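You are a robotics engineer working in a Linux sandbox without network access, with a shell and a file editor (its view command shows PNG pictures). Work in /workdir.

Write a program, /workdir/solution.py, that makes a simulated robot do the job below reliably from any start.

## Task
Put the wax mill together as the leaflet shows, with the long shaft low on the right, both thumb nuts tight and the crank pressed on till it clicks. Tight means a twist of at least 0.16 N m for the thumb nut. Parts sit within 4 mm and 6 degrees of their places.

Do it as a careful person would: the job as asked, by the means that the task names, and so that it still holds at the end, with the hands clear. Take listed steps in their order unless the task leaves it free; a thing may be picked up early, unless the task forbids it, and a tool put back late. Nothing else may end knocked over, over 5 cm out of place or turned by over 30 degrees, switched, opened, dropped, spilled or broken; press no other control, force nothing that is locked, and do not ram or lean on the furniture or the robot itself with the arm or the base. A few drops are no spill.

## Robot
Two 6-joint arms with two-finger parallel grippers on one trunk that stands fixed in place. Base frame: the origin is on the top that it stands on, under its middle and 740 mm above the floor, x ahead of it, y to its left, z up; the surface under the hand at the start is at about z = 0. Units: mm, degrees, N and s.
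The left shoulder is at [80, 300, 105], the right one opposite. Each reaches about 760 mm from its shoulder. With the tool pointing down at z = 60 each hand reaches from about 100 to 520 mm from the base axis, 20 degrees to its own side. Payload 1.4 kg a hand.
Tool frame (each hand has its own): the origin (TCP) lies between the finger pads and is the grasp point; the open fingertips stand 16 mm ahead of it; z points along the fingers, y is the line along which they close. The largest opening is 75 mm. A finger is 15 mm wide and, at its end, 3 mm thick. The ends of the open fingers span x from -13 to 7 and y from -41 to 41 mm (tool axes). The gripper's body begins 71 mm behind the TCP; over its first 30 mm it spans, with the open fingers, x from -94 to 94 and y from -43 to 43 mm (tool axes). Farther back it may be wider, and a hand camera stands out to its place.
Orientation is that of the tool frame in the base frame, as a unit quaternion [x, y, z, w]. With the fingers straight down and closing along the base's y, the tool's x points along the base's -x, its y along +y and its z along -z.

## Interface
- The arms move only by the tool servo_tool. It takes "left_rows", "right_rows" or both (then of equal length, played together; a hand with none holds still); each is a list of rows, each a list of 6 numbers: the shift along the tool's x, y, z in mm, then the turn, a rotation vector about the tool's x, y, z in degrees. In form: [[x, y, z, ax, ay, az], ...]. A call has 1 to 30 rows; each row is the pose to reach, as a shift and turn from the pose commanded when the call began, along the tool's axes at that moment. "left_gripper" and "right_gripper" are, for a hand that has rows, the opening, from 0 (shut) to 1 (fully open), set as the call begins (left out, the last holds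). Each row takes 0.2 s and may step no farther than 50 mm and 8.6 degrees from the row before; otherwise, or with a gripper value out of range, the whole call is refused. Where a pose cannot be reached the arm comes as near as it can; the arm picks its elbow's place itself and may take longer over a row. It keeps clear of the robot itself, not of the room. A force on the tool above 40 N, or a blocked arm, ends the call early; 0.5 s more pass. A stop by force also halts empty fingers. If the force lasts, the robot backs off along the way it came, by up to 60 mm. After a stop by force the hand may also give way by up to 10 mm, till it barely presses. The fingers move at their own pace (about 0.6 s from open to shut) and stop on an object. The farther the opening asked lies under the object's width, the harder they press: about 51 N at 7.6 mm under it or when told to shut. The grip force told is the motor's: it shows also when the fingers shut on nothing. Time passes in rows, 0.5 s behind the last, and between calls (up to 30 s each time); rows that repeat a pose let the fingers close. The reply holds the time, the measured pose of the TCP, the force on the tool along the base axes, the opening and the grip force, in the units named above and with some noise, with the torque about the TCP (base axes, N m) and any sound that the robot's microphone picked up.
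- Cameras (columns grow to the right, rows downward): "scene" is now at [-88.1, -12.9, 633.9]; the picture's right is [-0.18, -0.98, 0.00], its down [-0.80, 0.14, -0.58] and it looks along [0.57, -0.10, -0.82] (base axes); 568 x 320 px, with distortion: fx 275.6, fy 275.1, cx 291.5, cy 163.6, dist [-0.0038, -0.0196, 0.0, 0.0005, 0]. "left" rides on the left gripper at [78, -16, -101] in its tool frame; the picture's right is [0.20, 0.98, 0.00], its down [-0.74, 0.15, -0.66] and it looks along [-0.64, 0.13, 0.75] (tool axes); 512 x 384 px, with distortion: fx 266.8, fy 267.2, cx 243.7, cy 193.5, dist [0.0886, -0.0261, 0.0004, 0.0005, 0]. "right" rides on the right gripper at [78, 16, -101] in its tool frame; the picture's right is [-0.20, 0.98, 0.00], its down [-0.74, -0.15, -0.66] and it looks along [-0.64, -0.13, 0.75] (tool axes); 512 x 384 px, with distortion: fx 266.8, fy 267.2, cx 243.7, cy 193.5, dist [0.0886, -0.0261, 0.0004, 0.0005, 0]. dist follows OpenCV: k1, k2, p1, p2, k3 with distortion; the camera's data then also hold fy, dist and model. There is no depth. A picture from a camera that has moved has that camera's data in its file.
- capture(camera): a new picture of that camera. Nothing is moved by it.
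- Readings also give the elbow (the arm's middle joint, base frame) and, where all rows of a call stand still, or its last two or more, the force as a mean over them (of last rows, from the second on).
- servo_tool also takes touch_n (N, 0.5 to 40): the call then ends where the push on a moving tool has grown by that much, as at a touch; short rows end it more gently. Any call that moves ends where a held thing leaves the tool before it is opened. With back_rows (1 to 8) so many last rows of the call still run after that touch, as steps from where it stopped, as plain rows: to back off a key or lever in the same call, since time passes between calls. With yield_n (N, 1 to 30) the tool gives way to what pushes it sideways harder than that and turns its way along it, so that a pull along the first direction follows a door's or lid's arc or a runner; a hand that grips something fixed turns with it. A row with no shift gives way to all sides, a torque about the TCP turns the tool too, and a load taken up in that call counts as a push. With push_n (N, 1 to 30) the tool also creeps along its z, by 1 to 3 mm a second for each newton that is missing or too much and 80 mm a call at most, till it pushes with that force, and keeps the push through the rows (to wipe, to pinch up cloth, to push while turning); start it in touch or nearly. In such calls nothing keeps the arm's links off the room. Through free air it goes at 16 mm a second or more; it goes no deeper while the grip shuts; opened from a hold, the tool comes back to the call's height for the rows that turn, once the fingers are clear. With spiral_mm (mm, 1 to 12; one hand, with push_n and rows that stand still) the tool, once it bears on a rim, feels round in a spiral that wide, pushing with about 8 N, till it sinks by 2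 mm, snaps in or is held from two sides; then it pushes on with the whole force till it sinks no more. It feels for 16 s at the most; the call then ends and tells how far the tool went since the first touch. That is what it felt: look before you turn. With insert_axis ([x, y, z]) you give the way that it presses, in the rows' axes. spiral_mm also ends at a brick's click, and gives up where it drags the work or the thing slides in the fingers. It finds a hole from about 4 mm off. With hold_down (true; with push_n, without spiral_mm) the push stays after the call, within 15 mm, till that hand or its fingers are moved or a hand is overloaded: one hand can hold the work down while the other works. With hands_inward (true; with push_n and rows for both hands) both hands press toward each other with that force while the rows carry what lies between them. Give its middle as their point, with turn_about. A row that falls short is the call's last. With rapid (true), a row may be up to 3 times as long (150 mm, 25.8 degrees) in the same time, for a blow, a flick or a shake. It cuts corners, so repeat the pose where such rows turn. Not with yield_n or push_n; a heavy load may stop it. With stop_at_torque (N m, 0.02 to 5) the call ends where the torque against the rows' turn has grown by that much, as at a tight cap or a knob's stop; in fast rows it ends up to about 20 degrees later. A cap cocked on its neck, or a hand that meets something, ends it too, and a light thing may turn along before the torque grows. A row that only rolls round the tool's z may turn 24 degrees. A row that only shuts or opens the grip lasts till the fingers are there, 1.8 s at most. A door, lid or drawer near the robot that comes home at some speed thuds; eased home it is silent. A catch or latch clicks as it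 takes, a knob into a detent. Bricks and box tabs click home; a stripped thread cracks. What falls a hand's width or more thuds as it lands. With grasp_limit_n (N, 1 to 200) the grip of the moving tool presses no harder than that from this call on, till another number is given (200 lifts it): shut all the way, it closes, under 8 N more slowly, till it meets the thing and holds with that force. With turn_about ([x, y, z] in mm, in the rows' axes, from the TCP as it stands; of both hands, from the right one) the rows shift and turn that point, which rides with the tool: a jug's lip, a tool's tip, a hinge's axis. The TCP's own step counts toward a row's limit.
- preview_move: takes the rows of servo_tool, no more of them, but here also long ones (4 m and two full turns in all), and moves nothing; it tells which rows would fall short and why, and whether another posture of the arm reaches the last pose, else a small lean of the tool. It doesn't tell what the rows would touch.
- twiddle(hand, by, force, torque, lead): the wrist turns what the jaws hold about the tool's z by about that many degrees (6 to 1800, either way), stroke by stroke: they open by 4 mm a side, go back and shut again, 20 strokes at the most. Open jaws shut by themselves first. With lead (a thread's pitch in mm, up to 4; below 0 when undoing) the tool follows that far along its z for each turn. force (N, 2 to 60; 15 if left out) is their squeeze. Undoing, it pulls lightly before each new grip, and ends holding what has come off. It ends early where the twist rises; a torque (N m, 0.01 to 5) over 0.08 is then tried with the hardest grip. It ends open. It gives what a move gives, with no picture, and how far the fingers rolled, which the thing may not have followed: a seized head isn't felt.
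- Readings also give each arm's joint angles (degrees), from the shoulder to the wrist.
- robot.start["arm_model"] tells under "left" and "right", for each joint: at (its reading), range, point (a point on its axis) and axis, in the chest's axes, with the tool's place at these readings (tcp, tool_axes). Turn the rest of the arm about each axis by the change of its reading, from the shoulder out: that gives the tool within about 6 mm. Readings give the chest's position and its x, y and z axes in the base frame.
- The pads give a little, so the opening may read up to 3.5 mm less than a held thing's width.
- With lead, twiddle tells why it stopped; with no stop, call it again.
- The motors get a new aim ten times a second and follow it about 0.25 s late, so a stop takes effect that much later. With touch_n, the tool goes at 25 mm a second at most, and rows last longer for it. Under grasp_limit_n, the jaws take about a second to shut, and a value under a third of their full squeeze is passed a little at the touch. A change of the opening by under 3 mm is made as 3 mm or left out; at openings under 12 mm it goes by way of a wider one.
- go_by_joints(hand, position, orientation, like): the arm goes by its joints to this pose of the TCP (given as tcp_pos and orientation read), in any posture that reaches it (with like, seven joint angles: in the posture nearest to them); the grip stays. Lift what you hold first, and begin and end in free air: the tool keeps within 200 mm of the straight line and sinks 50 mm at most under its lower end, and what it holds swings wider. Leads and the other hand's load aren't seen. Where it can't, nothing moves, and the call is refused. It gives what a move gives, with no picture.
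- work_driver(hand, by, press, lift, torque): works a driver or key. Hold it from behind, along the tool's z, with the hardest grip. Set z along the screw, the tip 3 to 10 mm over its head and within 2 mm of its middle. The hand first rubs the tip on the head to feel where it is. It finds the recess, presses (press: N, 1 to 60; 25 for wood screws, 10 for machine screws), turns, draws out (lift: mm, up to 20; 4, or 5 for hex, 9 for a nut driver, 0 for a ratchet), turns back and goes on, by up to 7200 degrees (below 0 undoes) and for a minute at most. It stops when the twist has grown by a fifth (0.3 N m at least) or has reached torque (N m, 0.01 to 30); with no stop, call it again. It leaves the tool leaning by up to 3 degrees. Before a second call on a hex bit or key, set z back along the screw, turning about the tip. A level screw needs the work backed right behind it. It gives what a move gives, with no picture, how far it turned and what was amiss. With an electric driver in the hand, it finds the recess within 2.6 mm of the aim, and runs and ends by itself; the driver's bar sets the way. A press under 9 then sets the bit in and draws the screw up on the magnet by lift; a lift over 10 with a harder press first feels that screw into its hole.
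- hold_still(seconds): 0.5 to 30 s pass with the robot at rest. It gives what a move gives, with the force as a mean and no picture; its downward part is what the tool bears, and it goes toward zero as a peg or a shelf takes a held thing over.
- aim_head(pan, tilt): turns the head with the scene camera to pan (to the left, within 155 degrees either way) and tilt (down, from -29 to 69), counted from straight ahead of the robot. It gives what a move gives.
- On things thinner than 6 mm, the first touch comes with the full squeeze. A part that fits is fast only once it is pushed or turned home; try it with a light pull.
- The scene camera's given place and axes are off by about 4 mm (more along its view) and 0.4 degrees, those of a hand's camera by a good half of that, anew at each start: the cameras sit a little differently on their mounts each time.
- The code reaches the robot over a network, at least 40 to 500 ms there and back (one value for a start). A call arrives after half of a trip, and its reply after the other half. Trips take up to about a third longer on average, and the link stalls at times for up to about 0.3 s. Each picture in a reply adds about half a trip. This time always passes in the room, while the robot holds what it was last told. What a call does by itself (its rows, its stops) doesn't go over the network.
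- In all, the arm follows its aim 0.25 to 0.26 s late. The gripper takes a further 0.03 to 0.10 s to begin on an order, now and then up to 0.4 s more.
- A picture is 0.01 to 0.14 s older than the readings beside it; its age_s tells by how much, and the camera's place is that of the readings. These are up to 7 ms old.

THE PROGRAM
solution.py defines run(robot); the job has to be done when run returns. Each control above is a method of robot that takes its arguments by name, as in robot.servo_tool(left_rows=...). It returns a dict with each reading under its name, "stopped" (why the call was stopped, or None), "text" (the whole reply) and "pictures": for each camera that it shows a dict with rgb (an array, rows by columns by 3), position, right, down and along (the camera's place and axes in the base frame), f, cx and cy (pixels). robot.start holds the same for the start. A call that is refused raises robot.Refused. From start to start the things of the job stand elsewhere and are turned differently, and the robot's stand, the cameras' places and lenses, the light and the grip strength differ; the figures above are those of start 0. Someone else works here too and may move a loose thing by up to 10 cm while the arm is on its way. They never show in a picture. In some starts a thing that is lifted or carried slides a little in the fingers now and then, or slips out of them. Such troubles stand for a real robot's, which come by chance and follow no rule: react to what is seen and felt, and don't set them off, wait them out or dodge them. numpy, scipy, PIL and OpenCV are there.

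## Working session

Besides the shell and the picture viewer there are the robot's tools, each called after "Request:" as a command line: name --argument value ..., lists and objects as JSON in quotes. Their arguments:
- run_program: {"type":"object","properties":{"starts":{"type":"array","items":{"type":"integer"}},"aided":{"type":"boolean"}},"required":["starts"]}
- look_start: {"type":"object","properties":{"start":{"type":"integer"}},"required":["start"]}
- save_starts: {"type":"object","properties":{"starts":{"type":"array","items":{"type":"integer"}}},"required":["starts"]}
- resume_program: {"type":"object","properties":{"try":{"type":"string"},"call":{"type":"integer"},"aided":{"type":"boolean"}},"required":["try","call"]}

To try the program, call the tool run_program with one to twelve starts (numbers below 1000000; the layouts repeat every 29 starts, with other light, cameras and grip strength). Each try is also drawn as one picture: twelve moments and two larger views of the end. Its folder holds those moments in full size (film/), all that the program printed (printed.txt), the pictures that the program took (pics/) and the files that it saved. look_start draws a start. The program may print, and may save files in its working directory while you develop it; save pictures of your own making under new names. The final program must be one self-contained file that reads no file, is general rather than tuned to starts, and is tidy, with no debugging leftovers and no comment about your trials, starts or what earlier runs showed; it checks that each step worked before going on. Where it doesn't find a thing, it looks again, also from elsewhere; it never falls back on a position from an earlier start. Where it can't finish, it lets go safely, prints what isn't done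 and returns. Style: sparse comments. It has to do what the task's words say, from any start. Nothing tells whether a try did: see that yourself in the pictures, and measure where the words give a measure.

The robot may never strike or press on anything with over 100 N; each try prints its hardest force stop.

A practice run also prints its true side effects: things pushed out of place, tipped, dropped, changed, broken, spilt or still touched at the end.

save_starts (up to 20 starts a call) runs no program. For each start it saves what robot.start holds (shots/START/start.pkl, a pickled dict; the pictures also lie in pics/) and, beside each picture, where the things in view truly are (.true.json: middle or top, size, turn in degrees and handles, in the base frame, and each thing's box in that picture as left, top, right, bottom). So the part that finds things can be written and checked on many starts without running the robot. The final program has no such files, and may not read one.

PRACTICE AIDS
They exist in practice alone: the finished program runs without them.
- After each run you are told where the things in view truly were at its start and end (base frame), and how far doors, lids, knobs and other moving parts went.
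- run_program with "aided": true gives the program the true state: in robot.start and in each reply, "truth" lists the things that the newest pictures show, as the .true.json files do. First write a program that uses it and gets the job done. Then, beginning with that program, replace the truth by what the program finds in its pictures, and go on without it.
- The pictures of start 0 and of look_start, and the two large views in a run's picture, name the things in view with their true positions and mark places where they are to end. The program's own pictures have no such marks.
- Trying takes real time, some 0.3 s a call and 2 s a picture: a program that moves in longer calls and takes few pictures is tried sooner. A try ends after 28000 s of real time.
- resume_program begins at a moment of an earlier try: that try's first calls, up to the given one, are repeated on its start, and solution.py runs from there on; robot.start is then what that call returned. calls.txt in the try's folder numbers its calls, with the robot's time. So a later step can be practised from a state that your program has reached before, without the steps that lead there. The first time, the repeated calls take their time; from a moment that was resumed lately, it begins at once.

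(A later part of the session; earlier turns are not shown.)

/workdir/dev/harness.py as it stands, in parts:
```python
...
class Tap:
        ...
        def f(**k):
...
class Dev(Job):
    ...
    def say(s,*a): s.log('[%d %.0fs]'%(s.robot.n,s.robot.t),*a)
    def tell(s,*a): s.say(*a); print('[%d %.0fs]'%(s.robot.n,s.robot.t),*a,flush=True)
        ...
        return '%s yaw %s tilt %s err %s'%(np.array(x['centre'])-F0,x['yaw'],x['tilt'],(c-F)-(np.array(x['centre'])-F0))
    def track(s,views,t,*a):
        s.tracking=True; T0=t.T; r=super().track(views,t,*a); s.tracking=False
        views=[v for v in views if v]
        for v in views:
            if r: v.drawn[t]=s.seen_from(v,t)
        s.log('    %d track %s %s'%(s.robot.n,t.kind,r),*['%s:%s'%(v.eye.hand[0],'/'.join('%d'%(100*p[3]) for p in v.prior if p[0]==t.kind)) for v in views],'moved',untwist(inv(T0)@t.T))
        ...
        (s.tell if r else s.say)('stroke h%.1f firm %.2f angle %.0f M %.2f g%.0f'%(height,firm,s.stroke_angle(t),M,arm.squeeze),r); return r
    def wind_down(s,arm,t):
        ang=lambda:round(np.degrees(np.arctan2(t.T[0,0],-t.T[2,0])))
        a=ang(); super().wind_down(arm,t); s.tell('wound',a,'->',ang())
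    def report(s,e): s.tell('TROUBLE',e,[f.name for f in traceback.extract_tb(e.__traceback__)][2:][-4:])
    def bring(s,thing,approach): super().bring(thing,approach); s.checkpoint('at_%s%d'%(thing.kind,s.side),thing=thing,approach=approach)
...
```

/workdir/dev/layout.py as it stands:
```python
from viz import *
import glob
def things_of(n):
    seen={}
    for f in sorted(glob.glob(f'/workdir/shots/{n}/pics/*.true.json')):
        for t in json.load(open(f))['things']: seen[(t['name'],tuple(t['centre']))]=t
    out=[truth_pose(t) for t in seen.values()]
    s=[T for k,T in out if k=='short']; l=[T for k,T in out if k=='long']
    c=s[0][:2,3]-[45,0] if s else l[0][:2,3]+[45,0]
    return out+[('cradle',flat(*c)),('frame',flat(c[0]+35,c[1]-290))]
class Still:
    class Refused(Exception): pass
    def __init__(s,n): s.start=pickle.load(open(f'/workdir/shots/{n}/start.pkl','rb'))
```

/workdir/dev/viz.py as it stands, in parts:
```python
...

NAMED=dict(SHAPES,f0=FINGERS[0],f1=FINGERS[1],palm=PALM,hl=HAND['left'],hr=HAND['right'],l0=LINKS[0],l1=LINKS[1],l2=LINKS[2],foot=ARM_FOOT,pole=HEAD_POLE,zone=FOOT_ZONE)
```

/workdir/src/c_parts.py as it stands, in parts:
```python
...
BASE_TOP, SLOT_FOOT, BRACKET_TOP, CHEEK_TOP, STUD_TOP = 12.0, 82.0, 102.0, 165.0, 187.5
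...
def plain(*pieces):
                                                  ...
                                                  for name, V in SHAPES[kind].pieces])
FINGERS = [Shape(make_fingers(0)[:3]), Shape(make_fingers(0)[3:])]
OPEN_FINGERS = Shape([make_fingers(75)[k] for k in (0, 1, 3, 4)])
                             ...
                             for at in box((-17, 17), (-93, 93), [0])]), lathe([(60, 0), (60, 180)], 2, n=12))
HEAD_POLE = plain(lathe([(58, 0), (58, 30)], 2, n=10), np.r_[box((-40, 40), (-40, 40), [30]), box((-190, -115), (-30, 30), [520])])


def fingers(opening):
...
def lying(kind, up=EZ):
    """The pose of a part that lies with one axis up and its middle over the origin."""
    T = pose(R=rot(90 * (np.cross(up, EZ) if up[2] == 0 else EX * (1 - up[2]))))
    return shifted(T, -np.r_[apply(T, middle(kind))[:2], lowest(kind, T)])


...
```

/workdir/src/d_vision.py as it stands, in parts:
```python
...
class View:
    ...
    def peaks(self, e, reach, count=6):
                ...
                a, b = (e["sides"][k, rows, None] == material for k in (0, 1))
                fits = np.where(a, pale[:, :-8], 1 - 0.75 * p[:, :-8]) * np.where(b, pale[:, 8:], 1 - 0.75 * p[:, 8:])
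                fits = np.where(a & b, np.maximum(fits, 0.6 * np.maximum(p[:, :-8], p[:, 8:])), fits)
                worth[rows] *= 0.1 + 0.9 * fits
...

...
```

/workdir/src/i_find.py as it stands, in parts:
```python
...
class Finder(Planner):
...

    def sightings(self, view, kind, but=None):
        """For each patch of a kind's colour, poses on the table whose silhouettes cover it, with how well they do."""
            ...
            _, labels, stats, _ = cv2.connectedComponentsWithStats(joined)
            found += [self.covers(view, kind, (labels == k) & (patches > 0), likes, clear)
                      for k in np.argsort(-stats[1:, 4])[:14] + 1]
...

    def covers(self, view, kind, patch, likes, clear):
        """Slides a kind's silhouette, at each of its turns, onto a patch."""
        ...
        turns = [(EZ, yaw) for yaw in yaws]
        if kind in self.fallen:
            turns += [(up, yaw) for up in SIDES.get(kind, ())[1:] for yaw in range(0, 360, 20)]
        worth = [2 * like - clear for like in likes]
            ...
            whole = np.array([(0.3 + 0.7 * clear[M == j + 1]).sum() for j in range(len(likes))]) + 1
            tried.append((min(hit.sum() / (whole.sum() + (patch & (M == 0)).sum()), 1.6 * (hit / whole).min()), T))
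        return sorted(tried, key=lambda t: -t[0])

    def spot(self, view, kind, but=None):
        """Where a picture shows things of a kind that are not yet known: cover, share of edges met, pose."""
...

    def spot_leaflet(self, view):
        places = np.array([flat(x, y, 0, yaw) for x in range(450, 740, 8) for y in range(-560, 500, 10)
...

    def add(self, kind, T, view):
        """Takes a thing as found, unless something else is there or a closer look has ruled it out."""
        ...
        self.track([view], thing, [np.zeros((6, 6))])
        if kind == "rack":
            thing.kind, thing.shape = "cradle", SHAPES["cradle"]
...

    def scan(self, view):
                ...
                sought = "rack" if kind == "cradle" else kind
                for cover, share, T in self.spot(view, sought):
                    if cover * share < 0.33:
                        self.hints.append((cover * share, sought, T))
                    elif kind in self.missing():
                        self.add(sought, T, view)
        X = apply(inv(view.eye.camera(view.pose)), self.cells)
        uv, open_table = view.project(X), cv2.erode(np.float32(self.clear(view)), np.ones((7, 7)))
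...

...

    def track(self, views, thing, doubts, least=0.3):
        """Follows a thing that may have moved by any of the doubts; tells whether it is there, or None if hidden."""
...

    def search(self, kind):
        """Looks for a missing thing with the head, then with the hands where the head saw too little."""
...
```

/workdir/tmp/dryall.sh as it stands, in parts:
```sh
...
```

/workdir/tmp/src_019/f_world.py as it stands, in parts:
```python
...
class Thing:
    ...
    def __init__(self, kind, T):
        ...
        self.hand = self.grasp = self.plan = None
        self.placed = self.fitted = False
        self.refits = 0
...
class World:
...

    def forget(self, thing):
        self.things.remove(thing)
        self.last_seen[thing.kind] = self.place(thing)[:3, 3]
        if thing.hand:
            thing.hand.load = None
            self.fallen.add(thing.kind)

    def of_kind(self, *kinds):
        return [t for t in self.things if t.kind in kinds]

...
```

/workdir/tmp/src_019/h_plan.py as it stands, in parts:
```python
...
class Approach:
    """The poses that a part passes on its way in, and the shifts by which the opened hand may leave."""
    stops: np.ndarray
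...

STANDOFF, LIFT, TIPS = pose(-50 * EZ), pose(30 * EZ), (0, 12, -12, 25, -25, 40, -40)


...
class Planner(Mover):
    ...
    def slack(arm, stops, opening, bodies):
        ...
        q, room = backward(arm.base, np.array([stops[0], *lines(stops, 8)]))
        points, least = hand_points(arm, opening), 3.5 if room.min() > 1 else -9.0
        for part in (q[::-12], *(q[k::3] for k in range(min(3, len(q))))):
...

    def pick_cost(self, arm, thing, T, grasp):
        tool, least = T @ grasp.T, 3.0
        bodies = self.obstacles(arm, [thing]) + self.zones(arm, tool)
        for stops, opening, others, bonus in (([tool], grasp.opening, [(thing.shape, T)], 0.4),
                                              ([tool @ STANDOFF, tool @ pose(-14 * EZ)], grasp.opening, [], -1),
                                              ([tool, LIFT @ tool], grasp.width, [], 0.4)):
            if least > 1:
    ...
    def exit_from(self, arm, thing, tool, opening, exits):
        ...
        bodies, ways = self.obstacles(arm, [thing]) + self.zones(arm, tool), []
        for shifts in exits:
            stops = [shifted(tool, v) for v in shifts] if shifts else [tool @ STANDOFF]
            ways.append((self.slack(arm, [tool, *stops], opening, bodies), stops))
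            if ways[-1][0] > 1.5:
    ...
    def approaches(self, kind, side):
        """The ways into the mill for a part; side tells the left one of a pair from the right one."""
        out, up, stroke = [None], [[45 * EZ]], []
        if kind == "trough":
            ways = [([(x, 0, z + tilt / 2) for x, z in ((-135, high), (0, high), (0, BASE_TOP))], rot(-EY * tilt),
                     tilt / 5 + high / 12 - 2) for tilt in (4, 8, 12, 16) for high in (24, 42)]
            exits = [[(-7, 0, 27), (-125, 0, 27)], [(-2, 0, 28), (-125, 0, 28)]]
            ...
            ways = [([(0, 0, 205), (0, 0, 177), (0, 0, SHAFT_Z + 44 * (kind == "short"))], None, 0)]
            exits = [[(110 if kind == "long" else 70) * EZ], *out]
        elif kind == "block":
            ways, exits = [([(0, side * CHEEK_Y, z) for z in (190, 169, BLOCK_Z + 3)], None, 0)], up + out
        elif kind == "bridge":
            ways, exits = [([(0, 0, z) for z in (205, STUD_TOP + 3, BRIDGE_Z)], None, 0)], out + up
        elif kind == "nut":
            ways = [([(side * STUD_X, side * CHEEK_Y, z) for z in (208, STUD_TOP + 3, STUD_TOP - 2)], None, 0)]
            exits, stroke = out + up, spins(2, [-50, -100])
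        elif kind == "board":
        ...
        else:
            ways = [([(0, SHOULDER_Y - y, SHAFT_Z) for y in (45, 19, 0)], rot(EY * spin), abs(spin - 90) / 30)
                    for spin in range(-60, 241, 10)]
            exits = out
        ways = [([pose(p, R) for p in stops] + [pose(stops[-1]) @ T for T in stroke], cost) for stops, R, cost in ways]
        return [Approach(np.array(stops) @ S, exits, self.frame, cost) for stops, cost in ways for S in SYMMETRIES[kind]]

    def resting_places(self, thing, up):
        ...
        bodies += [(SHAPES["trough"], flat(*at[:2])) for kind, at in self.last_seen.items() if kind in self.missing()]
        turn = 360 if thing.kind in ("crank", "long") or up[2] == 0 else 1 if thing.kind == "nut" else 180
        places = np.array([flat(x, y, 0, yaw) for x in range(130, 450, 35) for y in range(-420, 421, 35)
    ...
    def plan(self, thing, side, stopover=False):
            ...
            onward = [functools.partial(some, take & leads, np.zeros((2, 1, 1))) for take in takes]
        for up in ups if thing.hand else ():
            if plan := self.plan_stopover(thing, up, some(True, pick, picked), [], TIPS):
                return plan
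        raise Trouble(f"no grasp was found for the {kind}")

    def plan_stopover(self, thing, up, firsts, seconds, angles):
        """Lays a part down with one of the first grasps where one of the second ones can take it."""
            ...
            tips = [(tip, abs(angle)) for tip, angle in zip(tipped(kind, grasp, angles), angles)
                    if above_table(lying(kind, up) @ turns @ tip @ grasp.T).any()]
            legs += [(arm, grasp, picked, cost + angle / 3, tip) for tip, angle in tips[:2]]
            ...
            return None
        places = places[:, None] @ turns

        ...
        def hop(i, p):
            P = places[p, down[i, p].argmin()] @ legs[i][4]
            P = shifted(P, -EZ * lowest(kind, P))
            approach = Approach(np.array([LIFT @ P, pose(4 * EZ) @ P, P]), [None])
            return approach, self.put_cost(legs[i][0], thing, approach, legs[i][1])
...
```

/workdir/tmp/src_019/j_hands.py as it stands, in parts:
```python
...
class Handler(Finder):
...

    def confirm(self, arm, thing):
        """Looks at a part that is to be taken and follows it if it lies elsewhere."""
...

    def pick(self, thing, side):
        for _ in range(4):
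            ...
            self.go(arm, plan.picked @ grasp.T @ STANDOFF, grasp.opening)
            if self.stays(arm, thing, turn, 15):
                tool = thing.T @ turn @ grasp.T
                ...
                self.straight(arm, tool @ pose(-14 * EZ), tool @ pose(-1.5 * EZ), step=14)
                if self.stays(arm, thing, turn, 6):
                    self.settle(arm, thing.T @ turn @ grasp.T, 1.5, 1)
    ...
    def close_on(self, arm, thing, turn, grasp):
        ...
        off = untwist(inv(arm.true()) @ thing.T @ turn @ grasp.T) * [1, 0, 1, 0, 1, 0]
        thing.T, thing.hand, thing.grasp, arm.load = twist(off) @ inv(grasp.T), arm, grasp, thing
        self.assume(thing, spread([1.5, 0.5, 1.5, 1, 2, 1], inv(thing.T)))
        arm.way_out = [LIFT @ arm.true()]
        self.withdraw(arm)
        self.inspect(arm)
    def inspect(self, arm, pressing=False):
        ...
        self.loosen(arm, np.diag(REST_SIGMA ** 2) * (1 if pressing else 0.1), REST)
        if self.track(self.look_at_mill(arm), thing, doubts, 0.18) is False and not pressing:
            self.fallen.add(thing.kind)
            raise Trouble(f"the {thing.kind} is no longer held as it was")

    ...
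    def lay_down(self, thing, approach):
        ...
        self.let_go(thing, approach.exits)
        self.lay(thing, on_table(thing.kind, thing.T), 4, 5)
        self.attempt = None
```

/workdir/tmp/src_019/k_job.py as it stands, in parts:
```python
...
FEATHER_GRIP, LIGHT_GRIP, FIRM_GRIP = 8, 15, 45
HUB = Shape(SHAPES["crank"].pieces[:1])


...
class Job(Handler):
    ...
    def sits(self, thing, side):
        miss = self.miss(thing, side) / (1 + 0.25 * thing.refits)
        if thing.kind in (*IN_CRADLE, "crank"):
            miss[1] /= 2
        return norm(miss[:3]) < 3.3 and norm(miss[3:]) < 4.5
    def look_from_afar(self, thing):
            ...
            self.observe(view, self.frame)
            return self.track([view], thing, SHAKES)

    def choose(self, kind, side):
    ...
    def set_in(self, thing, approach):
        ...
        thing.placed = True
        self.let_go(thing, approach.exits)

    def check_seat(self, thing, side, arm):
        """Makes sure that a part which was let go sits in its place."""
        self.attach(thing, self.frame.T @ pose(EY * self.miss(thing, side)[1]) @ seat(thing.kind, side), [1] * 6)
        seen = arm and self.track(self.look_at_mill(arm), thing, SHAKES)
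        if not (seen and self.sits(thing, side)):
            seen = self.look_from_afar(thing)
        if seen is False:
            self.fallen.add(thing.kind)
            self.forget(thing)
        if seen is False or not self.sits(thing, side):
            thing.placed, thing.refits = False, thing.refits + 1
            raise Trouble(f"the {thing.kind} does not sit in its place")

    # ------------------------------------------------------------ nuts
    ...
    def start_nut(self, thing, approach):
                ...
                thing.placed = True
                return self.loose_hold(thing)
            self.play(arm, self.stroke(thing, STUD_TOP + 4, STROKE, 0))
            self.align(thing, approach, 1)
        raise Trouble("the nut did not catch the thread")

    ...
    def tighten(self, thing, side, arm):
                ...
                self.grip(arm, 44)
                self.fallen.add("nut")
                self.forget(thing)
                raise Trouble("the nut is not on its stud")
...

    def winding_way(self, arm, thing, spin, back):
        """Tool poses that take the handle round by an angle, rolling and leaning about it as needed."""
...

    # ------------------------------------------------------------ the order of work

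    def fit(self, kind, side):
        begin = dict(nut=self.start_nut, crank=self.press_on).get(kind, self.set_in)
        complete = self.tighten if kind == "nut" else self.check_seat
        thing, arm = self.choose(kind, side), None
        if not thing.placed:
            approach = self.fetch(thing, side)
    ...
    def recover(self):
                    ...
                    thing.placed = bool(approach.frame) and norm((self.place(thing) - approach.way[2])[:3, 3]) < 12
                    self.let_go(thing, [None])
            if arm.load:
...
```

```bash
cd /workdir && cat > tmp/e.py <<'E'
from ed import *
sub('src/d_vision.py',
"""                fits = np.where(a, pale[:, :-8], 1 - 0.75 * p[:, :-8]) * np.where(b, pale[:, 8:], 1 - 0.75 * p[:, 8:])
""","""                lighter = (tint[rows, 8:, 2] - tint[rows, :-8, 2]) * (material == "iron")
                fits = np.where(a, pale[:, :-8], 1 - 0.75 * p[:, :-8] * (lighter > -0.35))
                fits *= np.where(b, pale[:, 8:], 1 - 0.75 * p[:, 8:] * (lighter < 0.35))
""")
sub('src/c_parts.py',
"""    T = pose(R=rot(90 * (np.cross(up, EZ) if up[2] == 0 else EX * (1 - up[2]))))
""","""    axis = np.cross(up, EZ) + 1e-9 * EX
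    T = pose(R=rot(axis / norm(axis) * np.degrees(np.arccos(up[2]))))
""",
"""HEAD_POLE = plain(lathe([(58, 0), (58, 30)], 2, n=10), np.r_[box((-40, 40), (-40, 40), [30]), box((-190, -115), (-30, 30), [520])])
""","""HEAD_POLE = plain(lathe([(58, 0), (58, 30)], 2, n=10),
                  np.r_[box((-40, 40), (-40, 40), [30]), box((-190, -115), (-30, 30), [520])])
""",
"""FINGERS = [Shape""","""CRANK_ARM = Shape(SHAPES["crank"].pieces[:2])
FINGERS = [Shape""")
sub('src/f_world.py',"self.placed = self.fitted = False","self.placed = self.fitted = self.tumbled = False")
sub('src/h_plan.py',
'''    """The poses that a part passes on its way in, and the shifts by which the opened hand may leave."""''',
'''    """The poses that a part passes on its way in, and the opened hand's ways out: shifts, or mm straight back."""''',
"""STANDOFF, LIFT, TIPS = pose(-50 * EZ), pose(30 * EZ), (0, 12, -12, 25, -25, 40, -40)
""","""STANDOFF, LIFT, BACK_OUT = pose(-50 * EZ), pose(30 * EZ), [50, 30]
TIPS = (0, 12, -12, 25, -25, 40, -40)
""",
"hand_points(arm, opening), 3.5 if room.min() > 1 else -9.0","hand_points(arm, opening), min(3.5, (room.min() - 1) / 2)",
'''    def pick_cost(self, arm, thing, T, grasp):
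        tool, least = T @ grasp.T, 3.0
''','''    def lifts(self, kind, T, tool):
        """The tool's poses as it gets a part free of where it lies."""
        x, y, _ = apply(inv(self.frame.T) @ T, middle(kind))
        if abs(x) > 45 or abs(y) > 95:
            return [LIFT @ tool]
        if kind == "trough":
            return [shifted(tool, 14 * EZ - out * self.frame.T[:3, 0]) for out in (0, 135)]
        return [shifted(tool, EZ * max(STUD_TOP + 6 - lowest(kind, T), 20))]

    def pick_cost(self, arm, thing, T, grasp):
        tool, least = T @ grasp.T, 3.0
''',
"([tool, LIFT @ tool], grasp.width, [], 0.4)):","([tool, *self.lifts(thing.kind, T, tool)], grasp.width, [], 0.4)):",
"""        for shifts in exits:
            stops = [shifted(tool, v) for v in shifts] if shifts else [tool @ STANDOFF]
""","""        for way in exits:
            stops = [tool @ pose(-way * EZ)] if np.isscalar(way) else [shifted(tool, v) for v in way]
""",
"out, up, stroke = [None], [[45 * EZ]], []","up, stroke, turns = [[45 * EZ]], [], SYMMETRIES[kind][:1 if kind == \"trough\" else None]",
"for tilt in (4, 8, 12, 16) for high in (24, 42)]","for tilt in (8, 12, 16) for high in (24, 42)]",
"""[[(110 if kind == "long" else 70) * EZ], *out]""","""[[(110 if kind == "long" else 70) * EZ], *BACK_OUT]""",
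"None, 0)], up + out","None, 0)], up + BACK_OUT",
"None, 0)], out + up","None, 0)], BACK_OUT + up",
"for z in (208, STUD_TOP + 3, STUD_TOP - 2)], None, 0)]","for z in (208, STUD_TOP + 4.5, STUD_TOP - 2)], None, 0)]",
"exits, stroke = out + up,","exits, stroke = BACK_OUT + up,",
"for y in (45, 19, 0)], rot","for y in (45, 19, 0, -6)], rot",
"            exits = out\n","            exits = BACK_OUT\n",
"for stops, cost in ways for S in SYMMETRIES[kind]]","for stops, cost in ways for S in turns]",
"""or up[2] == 0 else 1""","""or abs(up[2]) < 1 else 1""",
"""        for up in ups if thing.hand else ():
            if plan := self.plan_stopover(thing, up, some(True, pick, picked), [], TIPS):
                return plan
""","""        if thing.hand:
            as_it_hangs = tool_axes(0, 15)[2] @ thing.T[:3, :3]
            for up, height in [(up, 0) for up in ups] + [(as_it_hangs, 14)]:
                if plan := self.plan_stopover(thing, up, some(True, pick, picked), [], TIPS, height):
                    return plan
""",
"def plan_stopover(self, thing, up, firsts, seconds, angles):","def plan_stopover(self, thing, up, firsts, seconds, angles, height=0):",
"if above_table(lying(kind, up) @ turns @ tip @ grasp.T).any()]","if above_table(pose(height * EZ) @ lying(kind, up) @ turns @ tip @ grasp.T).any()]",
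"places = places[:, None] @ turns","places = pose(height * EZ) @ places[:, None] @ turns",
"P = shifted(P, -EZ * lowest(kind, P))","P = shifted(P, EZ * (height - lowest(kind, P)))",
"pose(4 * EZ) @ P, P]), [None])","pose(4 * EZ) @ P, P]), BACK_OUT)")

sub('src/i_find.py',
"def sightings(self, view, kind, but=None):","def sightings(self, view, kind, tumbled, but):",
"self.covers(view, kind, (labels == k) & (patches > 0), likes, clear)","self.covers(view, kind, tumbled, (labels == k) & (patches > 0), likes, clear)",
"def covers(self, view, kind, patch, likes, clear):","def covers(self, view, kind, tumbled, patch, likes, clear):",
"""        if kind in self.fallen:
            turns +=""","""        if tumbled:
            turns +=""",
"""            tried.append((min(hit.sum() / (whole.sum() + (patch & (M == 0)).sum()), 1.6 * (hit / whole).min()), T))
""","""            cover = min(hit.sum() / (whole.sum() + (patch & (M == 0)).sum()), 1.6 * (hit / whole).min())
            tried.append((cover * (0.4 + 0.6 * view.inside(view.project(apply(C @ T, skin(shape, 12)))).mean()), T))
""")
span('src/i_find.py',"    def spot(self, view, kind, but=None):","    def spot_leaflet",'''    def spot(self, view, kind, tumbled, but=None):
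        """Where a picture shows things of a kind that are not yet known: cover, share of edges met, pose."""
        found, others, by_head = [], self.in_view(view, but), view.eye is self.head
        for tried in self.sightings(view, kind, tumbled, but)[:4]:
            fits, count = [], 8 if kind == "block" and not by_head else 3
            for up in SIDES.get(kind, [EZ]):
                for cover, T in [t for t in tried if t[1][2, :3] @ up > 0.9][:count]:
                    if cover > max(0.3, 0.8 * tried[0][0]):
                        self.trial.kind, self.trial.shape, self.trial.T = kind, SHAPES[kind], T
                        self.assume(self.trial, planar(T, 3, 6))
                        m = self.match(view, self.trial, others)
                        unlikely = (T[2, 2] < 0.9) * (0.1 if by_head else 0.02)
                        fits.append((m["share"] - unlikely, m["length"], on_table(kind, T @ twist(m["d"]))))
            if fits:
                share, _, T = max(fits, key=lambda fit: (fit[0] - 0.3) * fit[1])
                found.append((tried[0][0], share, T))
        return sorted(found, key=lambda f: -f[0] * f[1])

''')
span('src/i_find.py',"    def add(self, kind, T, view):","        if kind == \"rack\":",'''    def sunk(self, shape, T, things, depth):
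        """The share of a shape's surface that lies so deep in any of some things."""
        X = apply(T, skin(shape, 12))
        return np.any([X[:, 2] < -5] + [t.shape.distance(apply(inv(self.place(t)), X)) < -depth for t in things], 0).mean()

    def add(self, kind, T, view):
        """Takes a thing as found, unless something else is there or a closer look has ruled it out."""
        thing, at = Thing(kind, T), apply(T, middle(kind))
        thing.tumbled = kind in self.fallen
        taken = [apply(self.place(t), middle(kind)) for t in self.of_kind(kind)]
        taken += [p for k, p in self.refuted if k == kind and view.eye is self.head]
        others = [t for t in self.things if not thing.tumbled or LOOKS[kind][0][0] in t.shape.material]
        if any(norm(p - at) < 26 for p in taken) or self.sunk(thing.shape, T, others, 0) > 0.3:
            return
        self.lay(thing, T, 6, 8)
        self.track([view], thing, [np.zeros((6, 6))])
''')
sub('src/i_find.py',
"""                for cover, share, T in self.spot(view, sought):
                    if cover * share < 0.33:
""","""                for cover, share, T in self.spot(view, sought, kind in self.fallen):
                    sight = view.pose[:3, 3] - T[:3, 3]
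                    if cover * share < 0.33 or sight[2] < 0.35 * norm(sight):
""",
"""        if kind in self.missing():
            self.fallen.add(kind)
            self.refuted""","""        if kind in self.missing():
            self.refuted""")
span('src/i_find.py',"    def track(self","    def search(",'''    def track(self, views, thing, doubts, least=0.3, rivals=()):
        """Follows a thing that may have moved by any of the doubts, or to a rival pose with a doubt of its own.

        Tells for each view whether the thing is there, or None if it is hidden."""
        start, states, fits, costs = self.state(), [], [], []
        solids = [t for t in self.things if t is not thing and not thing.hand]
        for k, (T, doubt) in enumerate([(None, doubt) for doubt in doubts] + list(rivals)):
            self.restore(start)
            if T is None:
                self.loosen(thing, doubt)
            else:
                thing.T = T
                self.assume(thing, doubt)
            for view in views:
                m = self.match(view, thing)
                shown = m["length"] > (25 if view.eye is self.head else 60)
                fits.append((m["share"], m["length"] * shown))
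                if shown and m["share"] > 0.3:
                    self.accept(m)
            states.append(self.state())
            costs.append(0.05 * min(k, 2) + 3 * self.sunk(thing.shape, self.place(thing), solids, 3))
        share, length = np.reshape(fits, (len(states), len(views), 2)).transpose(2, 0, 1)
        best = np.argmax(((share - 0.2) * length / (length.max(0) + 100)).sum(1) - costs)
        verdicts = [bool(s > least) if n else None for s, n in zip(share[best], length[best])]
        self.restore(states[best] if any(verdicts) else start)
        return verdicts

''')

span('src/j_hands.py',"    def confirm(self","    def pick(self",'''    def confirm(self, arm, thing, close):
        """Looks at a part that is to be taken and follows it if it lies elsewhere."""
        view, T, kind = self.look_at_mill(arm)[0], thing.T, thing.kind
        if lowest(kind, T) > 4 and not thing.tumbled:
            if self.track([view], thing, SHAKES[:2 if kind in IN_CRADLE else 3])[0] is not False:
                return
        else:
            places = [] if close else [P for cover, _, P in self.spot(view, kind, thing.tumbled, thing) if cover > 0.3]
            places = sorted(places, key=lambda P: norm((P - T)[:3, 3]))
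            rivals = [(P, planar(P, 4, 5)) for P in places[:1] if norm((P - T)[:3, 3]) < 130]
            doubts = [planar(T, 0.5, 1), planar(T, 4 if close else 12, 12)] + SHAKES[2:] * thing.tumbled
            for least in (0.45, 0.3):
                if self.track([view], thing, doubts, least, rivals)[0]:
                    return
                self.loosen(arm, 9 * np.diag(REST_SIGMA ** 2), REST)
        self.refuted.append((kind, apply(T, middle(kind))))
        self.forget(thing)
        raise Trouble(f"the {kind} is not where it was")

    def stays(self, arm, thing, turn, close):
        """Whether a look shows a part so near to its known pose that the planned grasp still serves."""
        before = thing.T @ turn
        self.confirm(arm, thing, close)
        change = untwist(inv(before) @ thing.T @ turn)
        return norm(change[:3]) < (7 if close else 15) and norm(change[3:]) < 15

''')
sub('src/j_hands.py',"self.stays(arm, thing, turn, 15)","self.stays(arm, thing, turn, close=False)",
"self.stays(arm, thing, turn, 6)","self.stays(arm, thing, turn, close=True)",
"""            self.fallen.add(thing.kind)
            self.loosen(thing, planar(thing.T, 4, 8))
""","""            self.upset(thing)
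            self.loosen(thing, planar(thing.T, 4, 8))
""",
"""        thing.T, thing.hand, thing.grasp, arm.load = twist(off) @ inv(grasp.T), arm, grasp, thing
        self.assume(thing, spread([1.5, 0.5, 1.5, 1, 2, 1], inv(thing.T)))
        arm.way_out = [LIFT @ arm.true()]
""","""        arm.way_out = self.lifts(thing.kind, thing.T, arm.true())
        thing.T, thing.hand, thing.grasp, arm.load = twist(off) @ inv(grasp.T), arm, grasp, thing
        self.assume(thing, spread([1.5, 0.5, 1.5, 1, 2, 1], inv(thing.T)))
""",
"""        if self.track(self.look_at_mill(arm), thing, doubts, 0.18) is False and not pressing:
            self.fallen.add(thing.kind)
""","""        own, *watched = self.track(self.look_at_mill(arm), thing, doubts, 0.18)
        lost = own is False and not any(watched) or thing.kind in ("board", "bridge") and False in watched
        if lost and not pressing:
            self.upset(thing)
""",
"""        self.lay(thing, on_table(thing.kind, thing.T), 4, 5)
""","""        rest = on_table(thing.kind, thing.T)
        if norm(rotvec(rest @ inv(thing.T))) > 20:
            self.upset(thing)
        self.lay(thing, rest, 4, 5)
""")
sub('src/f_world.py','''    def forget(self, thing):''','''    def upset(self, thing):
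        """Notes that a thing may have come to lie on another side."""
        thing.tumbled = True
        self.fallen.add(thing.kind)

    def forget(self, thing):''',
"""            thing.hand.load = None
            self.fallen.add(thing.kind)
""","""            thing.hand.load = None
            self.upset(thing)
""")

sub('src/k_job.py',
"""HUB = Shape(SHAPES["crank"].pieces[:1])
""","""HANDLE = np.array([HANDLE_X, -46, 0])
""",
"""        miss = self.miss(thing, side) / (1 + 0.25 * thing.refits)
        if thing.kind in (*IN_CRADLE, "crank"):
""","""        miss = self.miss(thing, side) / (1 + 0.15 * thing.refits)
        if thing.kind in (*IN_CRADLE, "trough"):
""",
"""            return self.track([view], thing, SHAKES)
""","""            turns = spins(1, np.arange(30, 360, 30)) if thing.kind == "crank" else []
            return self.track([view], thing, SHAKES, rivals=[(thing.T @ T, spread([1, 2, 1, 1, 12, 1])) for T in turns])[0]
""",
"""        self.attach(thing, self.frame.T @ pose(EY * self.miss(thing, side)[1]) @ seat(thing.kind, side), [1] * 6)
        seen = arm and self.track(self.look_at_mill(arm), thing, SHAKES)
        if not (seen and self.sits(thing, side)):
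            seen = self.look_from_afar(thing)
        if seen is False:
            self.fallen.add(thing.kind)
            self.forget(thing)
        if seen is False or not self.sits(thing, side):
            thing.placed, thing.refits = False, thing.refits + 1
            raise Trouble(f"the {thing.kind} does not sit in its place")
""","""        home = self.frame.T @ pose(EY * self.miss(thing, side)[1]) @ seat(thing.kind, side)
        self.attach(thing, home, [1] * 6)
        if arm and any(self.track(self.look_at_mill(arm), thing, SHAKES)) and self.sits(thing, side):
            return
        self.attach(thing, home, [1] * 6)
        self.expect(thing)
        if not self.sits(thing, side):
            thing.placed, thing.refits = False, thing.refits + 1
            raise Trouble(f"the {thing.kind} does not sit in its place")

    def expect(self, thing):
        if self.look_from_afar(thing) is False:
            self.upset(thing)
            self.forget(thing)
            raise Trouble(f"the {thing.kind} has left its place")
""",
"""                self.fallen.add("nut")
""","""                self.upset(thing)
""",
"""        complete = self.tighten if kind == "nut" else self.check_seat
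        thing, arm = self.choose(kind, side), None
""","""        complete = dict(nut=self.tighten, crank=self.hang).get(kind, self.check_seat)
        thing, arm = self.choose(kind, side), None
        if thing.refits and not thing.placed:
            thing.placed, thing.refits = self.sits(thing, side), thing.refits + 1
""",
"self.let_go(thing, [None])","self.let_go(thing, BACK_OUT)",
"""        self.loose_hold(thing)
        self.wind_down(arm, thing)
        self.leave(arm, thing, approach.exits)
""","""        self.let_go(thing, approach.exits)
""")
span('src/k_job.py',"    def winding_way","    # ------------------------------------------------------------ the order",'''    def spin(self, thing):
        """The turn that would bring the crank's arm straight down."""
        x, _, z = (inv(self.frame.T) @ thing.T)[:3, 0]
        return np.degrees(np.arctan2(x, -z))

    def on_shaft(self, thing, spin, play):
        return self.frame.T @ pose(EY * play) @ seat("crank", 1) @ spins(1, -spin)

    def winding(self, thing, angle):
        """An arm and the tool's poses that take the handle round by an angle and draw the shaft back; else None."""
        shares, play = np.linspace(0, 1, int(abs(angle) / 7) + 2), self.miss(thing, 1)[1]
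        cranks = np.array([self.on_shaft(thing, self.spin(thing) - angle * share, play - np.clip(play, 0, 3) * share)
                           for share in shares])
        pitch, first, last = box(range(15, 66, 10), range(-60, 61, 15), range(-60, 61, 15)).T
        leans = np.array([pose(R=tool_axes(90, lean)) for lean in pitch])
        ways = self.frame.T @ spins(1, first[:, None] + np.outer(last - first, shares)) @ leans[:, None]
        ways[..., :3, 3] = cranks[:, :3] @ np.r_[HANDLE, 1] - 9 * ways[..., :3, 2]
        ways = np.concatenate([ways[:, :1] @ STANDOFF, ways, ways[:, -1:] @ STANDOFF], 1)
        room = np.array([backward(arm.base, ways)[1].min(1) for arm in self.arms])
        costs = (abs(first) + abs(last) + abs(last - first - angle) + 2 * abs(pitch - 35)) / 60 + 30 / np.maximum(room, 1)
        costs = np.where(room > 3, costs + [shunning(arm, ways[:, 1]) + 0 * pitch for arm in self.arms], np.inf)

        def crowded(a, k):
            arm, way, least = self.arms[a], ways[k], 3.0
            checks = [(way[-2:], 36, [(CRANK_ARM, cranks[-1])]), (way[:2], 44, [(CRANK_ARM, cranks[0])])]
            checks += [([T], 30, [(CRANK_ARM, C)]) for T, C in zip(way[1:-1:3], cranks[::3])]
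            others = self.obstacles(arm, [thing]) + self.zones(arm, way[-2])
            for stops, opening, bodies in [(way[-2:], 36, others), *checks, (way, 40, others)]:
                if least > 0.7:
                    least = min(least, self.slack(arm, stops, opening, bodies))
            return crowding(least, 0.7)

        if best := best_of(costs, crowded, 300)[0]:
            return self.arms[best[0]], ways[best[1]]

    def wind(self, thing, arm, way):
        """Takes the handle round; it rolls in the light grip."""
        self.attempt = arm, way[1]
        if norm(untwist(inv(way[0]) @ arm.true())) > 3:
            self.go(arm, way[0], 44)
        way = inv(self.frame.T) @ way
        self.look_at_mill(arm)
        way = self.frame.T @ way
        arm.way_out = [way[0]]
        self.straight(arm, way[1], step=12, opening=44)
        self.grip(arm, 0, grasp_limit_n=FEATHER_GRIP)
        self.play(arm, [*way[2:-1], way[-2]], pressing=True)
        arm.way_out = [arm.true() @ STANDOFF]
        self.relax(arm)
        self.grip(arm, 36)
        self.withdraw(arm)

    def hang(self, thing, side, arm):
        """Turns the crank until its arm hangs down."""
        spin = self.spin(thing)
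        for count in range(7):
            self.attach(thing, self.on_shaft(thing, spin, np.clip(self.miss(thing, side)[1], -3, 3)), [0.7] * 6)
            doubts = [spread([0.3, 2, 0.3, 0.3, turn, 0.3]) for turn in (3, 12)]
            if not (arm and any(self.track(self.look_at_mill(arm), thing, doubts, 0.4))):
                self.expect(thing)
            spin = self.spin(thing)
            if abs(spin) < 2 + count / 2:
                return
            for angle in (spin, spin / 2, spin - 360 * np.sign(spin)):
                if found := self.winding(thing, angle):
                    arm, spin = found[0], spin - angle
                    self.wind(thing, *found)
                    break
            else:
                break
        raise Trouble("the crank does not hang down")

''')
sub('dev/harness.py',
"""    def track(s,views,t,*a):
        s.tracking=True; T0=t.T; r=super().track(views,t,*a); s.tracking=False""","""    def track(s,views,t,*a,**k):
        s.tracking=True; T0=t.T; r=super().track(views,t,*a,**k); s.tracking=False""",
"            if r: v.drawn","            if any(r): v.drawn",
"""    def wind_down(s,arm,t):
        ang=lambda:round(np.degrees(np.arctan2(t.T[0,0],-t.T[2,0])))
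        a=ang(); super().wind_down(arm,t); s.tell('wound',a,'->',ang())
""","""    def wind(s,t,arm,way):
        s.say('wind',arm.hand,'spin %.0f'%s.spin(t),len(way),'z',way[1][:3,2].round(2).tolist(),way[-1][:3,2].round(2).tolist()); super().wind(t,arm,way)
    def hang(s,t,*a):
        b=s.spin(t); super().hang(t,*a); s.tell('hung %.0f -> %.0f'%(b,s.spin(t)))
""")
sub('dev/viz.py',"NAMED=dict(SHAPES,","NAMED=dict(SHAPES,crankarm=CRANK_ARM,")
E
./py tmp/e.py && ./build.sh only; cat dev/fake.py tmp/dry.py; grep -n "spot(\|track(" dev/beval.py dev/bview.py
```

```text
2254 tmp/built.py
import sys,pickle; sys.path.insert(0,'/workdir/dev')
from kin import *
class Fake:
    class Refused(Exception): pass
    def __init__(s,n):
        s.start=pickle.load(open(f'/workdir/shots/{n}/start.pkl','rb')); s.st=dict(s.start)
        s.arm={h:Arm(s.start,h) for h in('left','right')}
        s.T={h:pose(Rot.from_quat(s.st[h+'_orientation']).as_matrix(),s.st[h+'_tcp_pos']) for h in s.arm}
    def servo_tool(s,**k):
        s.st=dict(s.st)
        for h in s.arm:
            if h+'_rows' in k:
                r=np.array(k[h+'_rows'][-1]); s.T[h]=s.T[h]@pose(rotv(np.radians(r[3:])),r[:3])
                q,m=s.arm[h].ik(s.T[h]); s.st[h+'_joint angles']=list(np.insert(q,2,0).round(1)); s.st[h+'_tcp_pos']=s.T[h][:3,3]; s.st[h+'_orientation']=Rot.from_matrix(s.T[h][:3,:3]).as_quat()
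        return s.st
    def capture(s,camera): return s.st
    def __getattr__(s,n): return lambda **k:s.st
if __name__=='__main__':
    import os; sys.path.insert(0,'/workdir'); os.chdir('/workdir/tmp'); import solution; solution.run(Fake(int(sys.argv[1])))
from layout import *
import os; os.chdir(os.environ.get('DRY','/workdir/tmp/dry'))
from harness import *
import harness
class Fake:
    class Refused(Exception): pass
    def __init__(s,n):
        s.start=pickle.load(open(f'/workdir/shots/{n}/start.pkl','rb')); s.st=dict(s.start,stopped=None,text=''); s.w=0; s.strokes=0; s.truth=None
        s.T={h:pose(s.st[h+'_tcp_pos'],Rotation.from_quat(s.st[h+'_orientation']).as_matrix()) for h in HANDS}
    def servo_tool(s,**k):
        s.st=dict(s.st,stopped=None,text=''); s.st['time_s']+=.8
        for h in HANDS:
            if h+'_rows' in k:
                R=[np.eye(4)]+[twist(np.array(r)) for r in k[h+'_rows']]
                for a,b in zip(R,R[1:]):
                    d=untwist(inv(a)@b); assert norm(d[:3])<=50 and norm(d[3:])<=8.6
                s.T[h]=s.T[h]@R[-1]; s.st['time_s']+=.2*len(k[h+'_rows'])
                s.st[h+'_tcp_pos']=s.T[h][:3,3]; s.st[h+'_orientation']=Rotation.from_matrix(s.T[h][:3,:3]).as_quat()
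            if h+'_gripper' in k: s.st[h+'_opening']=k[h+'_gripper']*75 or s.w
        if 'stop_at_torque' in k:
            s.strokes+=1
            if s.strokes%5>2:
                s.st['stopped']='torque'; s.st['text']='stopped torque'; h=[h for h in HANDS if h+'_rows' in k][0]
                s.T[h]=s.T[h]@inv(R[-1])@R[2]; s.st[h+'_tcp_pos']=s.T[h][:3,3]; s.st[h+'_orientation']=Rotation.from_matrix(s.T[h][:3,:3]).as_quat()
        return s.st
    def __getattr__(s,n): return lambda **k:s.st
def dry(base):
  class Dry(base):
    verbose=False
    def shot(s,e,p): return None
    def match(s,*a): return dict(share=0)
    def checkpoint(s,*a,**k): pass
    def flush(s,*a): pass
    def scan(s,v): pass
    def observe(s,*a): return True
    def track(s,v,t,*a):
        if t.placed and not t.hand and t.kind not in('nut','crank'): t.T=s.frame.T@seat(t.kind,s.side)
        return True
    def confirm(s,*a): pass
    def caught(s,t): return True
    def close_on(s,arm,thing,turn,grasp): s.robot.robot.w=grasp.width; return super().close_on(arm,thing,turn,grasp)
    def nudge(s,t,ap,adv):
        r=super().nudge(t,ap,min(adv,s.shortfall(t,ap)))
        if t.kind=='crank' and s.shortfall(t,ap)<1: s.clicks+=1
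        return r
    def start_nut(s,t,ap): super().start_nut(t,ap); t.T=shifted(t.T,-3*EZ)
    def search(s,kind):
        if not s.things:
            for k,T in things_of(n): s.lay(Thing(k,T),T,1,1)
            for a in s.arms: s.park(a)
        if kind in s.missing(): T=flat(420+45*len(s.of_kind(kind)),-520 if kind=='nut' else 450); s.lay(Thing(kind,T),T,1,1); print('made up',kind)
  return Dry
if __name__=='__main__':
  for n in eval(sys.argv[1]):
    if os.path.exists('log.txt'): os.remove('log.txt')
    t0=time.time(); print('start',n); main(Fake(n),cls=dry(Dev)); print('%.0f s'%(time.time()-t0))
dev/beval.py:17:        t0=time.process_time(); f=W.spot(v,k); dt=time.process_time()-t0
```

```bash
cd /workdir && cat > tmp/e.py <<'E'
from ed import *
sub('tmp/dry.py',"def track(s,v,t,*a):","def track(s,v,t,*a,**k):","""seat(t.kind,s.side)
        return True""","""seat(t.kind,s.side)
        return [True]*len(v)""")
sub('dev/beval.py',"W.spot(v,k)","W.spot(v,k,k in W.fallen)")
sub('src/k_job.py',"""        self.play(arm, [*way[2:-1], way[-2]], pressing=True)
        arm.way_out = [arm.true() @ STANDOFF]
""","""        arm.way_out = []
        self.play(arm, [*way[2:-1], way[-2]], pressing=True)
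        arm.way_out = [arm.true() @ STANDOFF]
        self.settle(arm, way[-2], 1.2, 2)
""")
E
./py tmp/e.py; (bash tmp/dryall.sh 0 1 2 3 4 5 6 7 8 9 > tmp/o1.txt 2>&1 &) ; bash tmp/dryall.sh 10 11 12 13 14 15 16 17 18 19 > tmp/o2.txt 2>&1; sleep 20; cat tmp/o1.txt tmp/o2.txt | cut -c1-400
```

```text
start 0 38 s 
start 1 55 s trough nut 
start 2 45 s nut 
start 3 47 s trough block crank 
start 4 42 s nut crank 
start 5 36 s block 
start 6 35 s block crank 
start 7 35 s block 
start 8 52 s trough block nut 
start 9 40 s board 
start 10 35 s block 
start 11 64 s trough long block 
start 12 59 s trough long block 
start 13 23 s 
start 14 39 s block nut 
start 15 49 s trough nut 
start 16 40 s nut crank 
start 17 33 s block 
start 18 44 s block nut 
start 19 50 s trough nut board 
```

```bash
cd /workdir && for n in $(seq 0 19); do grep -h "wind\|hung\|plan crank.*final" tmp/dry$n/log.txt | tail -3 | cut -d" " -f3- | tr "\n" "|"; echo; done | cut -c1-220; cat dev/beval.py; cat dev/bench.py | head -50
```

```text
plan crank right w 26 pad [ 57.7 -51.1   2.3] z [0.0, 0.42, -0.91] final c4.7|wind right spin 140 23 z [0.35, 0.71, -0.61] [0.0, 0.71, -0.71]|hung 140 -> 0|
plan crank right w 26 pad [ 57.7 -43.1   2.3] z [0.0, 0.42, -0.91] final c4.7|wind right spin 140 23 z [0.35, 0.71, -0.61] [0.0, 0.71, -0.71]|hung 140 -> 0|
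plan crank right w 26 pad [ 57.7 -51.1   2.3] z [0.0, 0.42, -0.91] final c4.7|wind right spin 140 23 z [0.5, 0.71, -0.5] [0.0, 0.71, -0.71]|hung 140 -> 0|
plan crank right w 26 pad [ 57.7 -51.1   2.3] z [0.0, 0.42, -0.91] final c4.7|wind right spin 140 23 z [0.35, 0.71, -0.61] [0.0, 0.71, -0.71]|hung 140 -> 0|
plan crank right w 26 pad [ 57.7 -51.1   2.3] z [0.0, 0.42, -0.91] final c4.7|wind right spin 140 23 z [0.35, 0.71, -0.61] [0.0, 0.71, -0.71]|hung 140 -> 0|
plan crank right w 26 pad [ 57.7 -51.1   2.3] z [0.0, 0.42, -0.91] final c4.7|wind right spin 140 23 z [0.5, 0.71, -0.5] [0.0, 0.71, -0.71]|hung 140 -> 0|
plan crank right w 26 pad [ 57.7 -51.1   2.3] z [0.0, 0.42, -0.91] final c4.7|wind right spin 140 23 z [0.71, 0.57, -0.41] [0.0, 0.57, -0.82]|hung 140 -> 0|
plan crank right w 26 pad [ 57.7 -51.1   2.3] z [0.0, 0.42, -0.91] final c4.7|wind right spin 140 23 z [0.5, 0.71, -0.5] [0.0, 0.71, -0.71]|hung 140 -> 0|
plan crank right w 26 pad [ 57.7 -51.1   2.3] z [0.0, 0.42, -0.91] final c4.7|wind right spin 140 23 z [0.5, 0.71, -0.5] [0.0, 0.71, -0.71]|hung 140 -> 0|
plan crank right w 26 pad [ 57.7 -51.1   2.3] z [0.0, 0.42, -0.91] final c4.7|wind right spin 140 23 z [0.35, 0.71, -0.61] [0.0, 0.71, -0.71]|hung 140 -> 0|
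plan crank right w 26 pad [ 57.7 -51.1   2.3] z [0.0, 0.42, -0.91] final c4.7|wind right spin 140 23 z [0.5, 0.71, -0.5] [0.0, 0.71, -0.71]|hung 140 -> 0|
plan crank right w 26 pad [ 57.7 -43.1   2.3] z [0.0, 0.42, -0.91] final c2.3|wind right spin 70 13 z [0.18, 0.71, -0.68] [0.0, 0.71, -0.71]|hung 70 -> 0|
plan crank right w 26 pad [ 57.7 -43.1   2.3] z [0.0, 0.42, -0.91] final c2.3|wind right spin 70 13 z [0.18, 0.71, -0.68] [0.0, 0.71, -0.71]|hung 70 -> 0|
plan crank right w 26 pad [ 57.7 -51.1   2.3] z [0.0, 0.42, -0.91] final c4.7|wind right spin 140 23 z [0.35, 0.71, -0.61] [0.0, 0.71, -0.71]|hung 140 -> 0|
plan crank right w 26 pad [ 57.7 -51.1   2.3] z [0.0, 0.42, -0.91] final c4.7|wind right spin 140 23 z [0.35, 0.71, -0.61] [0.0, 0.71, -0.71]|hung 140 -> 0|
plan crank right w 26 pad [ 57.7 -51.1   2.3] z [0.0, 0.42, -0.91] final c4.7|wind right spin 140 23 z [0.5, 0.71, -0.5] [0.0, 0.71, -0.71]|hung 140 -> 0|
plan crank right w 26 pad [ 57.7 -51.1   2.3] z [0.0, 0.42, -0.91] final c4.7|wind right spin 140 23 z [0.71, 0.57, -0.41] [0.0, 0.57, -0.82]|hung 140 -> 0|
plan crank right w 26 pad [ 57.7 -51.1   2.3] z [0.0, 0.42, -0.91] final c4.7|wind right spin 140 23 z [0.71, 0.57, -0.41] [0.0, 0.57, -0.82]|hung 140 -> 0|
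plan crank right w 26 pad [ 57.7 -51.1   2.3] z [0.0, 0.42, -0.91] final c4.7|wind right spin 140 23 z [0.5, 0.71, -0.5] [0.0, 0.71, -0.71]|hung 140 -> 0|
plan crank right w 26 pad [ 57.7 -51.1   2.3] z [0.0, 0.42, -0.91] final c4.7|wind right spin 140 23 z [0.35, 0.71, -0.61] [0.0, 0.71, -0.71]|hung 140 -> 0|
# beval.py kinds every [fallen]
from bench import *
from multiprocessing import Pool
kinds=sys.argv[1].split(','); every=int(sys.argv[2]); FALL=len(sys.argv)>3
cases=pickle.load(open('/workdir/tmp/cases.pkl','rb'))
def good(k,T,U):
    d=apply(T,middle(k))-apply(U,middle(k))
    return norm(d[:2])<28 and (k=='nut' or abs(wrap(yaw_of(T)-yaw_of(U),360 if k=='crank' else 180))<20) and T[2,2]>.9
def one(i):
    c=cases[i]; out=[]
    if not any(s[0] in kinds for s in c['seen']): return out
    W,v=world(c); keep=list(W.things)
    for k in kinds:
        if not any(s[0]==k for s in c['seen']): continue
        W.things=[t for t in keep if t.kind!=k or t.hand or t.placed]
        if FALL: W.fallen={k}
        t0=time.process_time(); f=W.spot(v,k,k in W.fallen); dt=time.process_time()-t0
        for s in c['seen']:
            if s[0]==k:
                g=[x for x in f if good(k,x[2],s[1])]
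                out.append(dict(i=i,k=k,tp=True,eye=c['eye'],cover=g[0][0] if g else 0,share=g[0][1] if g else 0,elev=s[4],dist=s[5],T=s[1],dt=dt))
        for x in f:
            if not any(kk==k and good(k,x[2],U) for kk,U in c['truth']) and not any(kk==k+'?' and norm(U[:2,3]-x[2][:2,3])<70 for kk,U in c['truth']):
                near=any(kk==k and norm(apply(U,middle(k))[:2]-apply(x[2],middle(k))[:2])<45 for kk,U in c['truth'])
                out.append(dict(i=i,k=k,tp=False,near=near,eye=c['eye'],cover=x[0],share=x[1],T=x[2],elev=1))
    return out
if __name__=='__main__':
    ids=[i for i,c in enumerate(cases) if c['eye']=='scene' or i%every==0]
    with Pool(2) as p: R=sum(p.map(one,ids,8),[])
    pickle.dump(R,open('/workdir/tmp/res.pkl','wb'))
    for k in kinds:
        for name,sel in (('head',lambda r:r['eye']=='scene'),('hand steep',lambda r:r['eye']!='scene' and r['elev']>.5),('hand flat',lambda r:r['elev']<=.5)):
            T=np.array([r['cover']*r['share'] for r in R if r['k']==k and r['tp'] and sel(r)]); F=np.array([(r['cover']*r['share'],r['near']) for r in R if r['k']==k and not r['tp'] and sel(r)]).reshape(-1,2)
            if len(T): print('%-6s %-10s n%3d'%(k,name,len(T)),'hit',*['%3.0f'%(100*(T>t).mean()) for t in (.12,.25,.33,.4)],' false',*['%3d'%((F[:,0]>t)&(F[:,1]==0)).sum() for t in (.12,.25,.33,.4)],' askew',*['%3d'%((F[:,0]>t)&(F[:,1]>0)).sum() for t in (.25,.33,.4)])
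        print('   time %.2f'%np.mean([r['dt'] for r in R if r['k']==k and r['tp']]))
# builds a set of pictures with the true table poses of what they show
from harness import *
from layout import things_of, Still
import json
KINDS=('trough','bridge','board','block','crank','nut')
def world(case):
    if case['run']:
        W,v,d=replay(case['run'],case['n']); W.fallen=set()
    else:
        W=Job(Still(case['n'])); pic=W.robot.start['pictures'][case['eye']]
        for k,T in things_of(case['n']): W.lay(Thing(k,T),T,1,1)
        eye=W.head if case['eye']=='scene' else W.arms[HANDS.index(case['eye'])]
        v=W.shot(eye,pic)
    return W,v
def lying_truth(tr):
    out=[]
    for t in tr:
        k,T=truth_pose(t)
        if k in KINDS and abs(t['foot_top_z'][0])<1.5 and abs(t['tilt']-90*(k=='crank'))<3: out.append((k,T))
        elif k in KINDS: out.append((k+'?',pose(t['centre'])))
    return out
def visible(W,v,k,T):
    C=inv(v.eye.camera(v.pose)); X=apply(C@T,SHAPES[k].corners)
    if X[:,2].min()<20 or not v.inside(v.project(X),2).all() or np.abs(X[:,:2]/X[:,2:]).max()>1.15: return 0,0
    M=v.mask([(SHAPES[k],C@T)])>0
    own=[t for t in W.things if t.kind==k and norm(W.place(t)[:3,3]-T[:3,3])<40]
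    hid=v.mask(W.in_view(v,own[0] if own else None))>0
    return (M&~hid).sum()/max(M.sum(),1),M.sum()
if __name__=='__main__':
    cases=[]
    for n in [*range(20),*range(29,49)]:
        for eye in ('scene','left','right'): cases.append(dict(run=None,n=n,eye=eye,truth=[(k,T) for k,T in things_of(n) if k in KINDS]))
    for r in sorted(glob.glob('runs/01[589]_*')):
        last={}
        for f in sorted(glob.glob(r+'/ov/*.pkl')):
            d=pickle.load(open(f,'rb'))
            if not d.get('truth') or 'state' not in d: continue
            p=np.r_[d['pic']['position'],200*np.array(d['pic']['along'])]
            if any(norm(p-q)<25 for q in last.setdefault(d['eye'],[])): continue
            last[d['eye']].append(p)
            cases.append(dict(run=r[5:],n=int(f[-8:-4]),eye=d['eye'],truth=lying_truth(d['truth'])))
    out=[]
    for c in cases:
        try: W,v=world(c)
        except Exception as e: continue
        c['seen']=[(k,T,*visible(W,v,k,T),(v.eye.camera(v.pose)[2,3]-10)/norm(v.eye.camera(v.pose)[:3,3]-T[:3,3]),norm(v.eye.camera(v.pose)[:3,3]-T[:3,3])) for k,T in c['truth'] if k in KINDS]
        c['seen']=[s for s in c['seen'] if s[2]>.7 and s[3]>50]
        if c['seen']: out.append(c)
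    pickle.dump(out,open('tmp/cases.pkl','wb'))
    print(len(out),{k:sum(s[0]==k for c in out for s in c['seen']) for k in KINDS},sum(c['eye']=='scene' for c in out))
```

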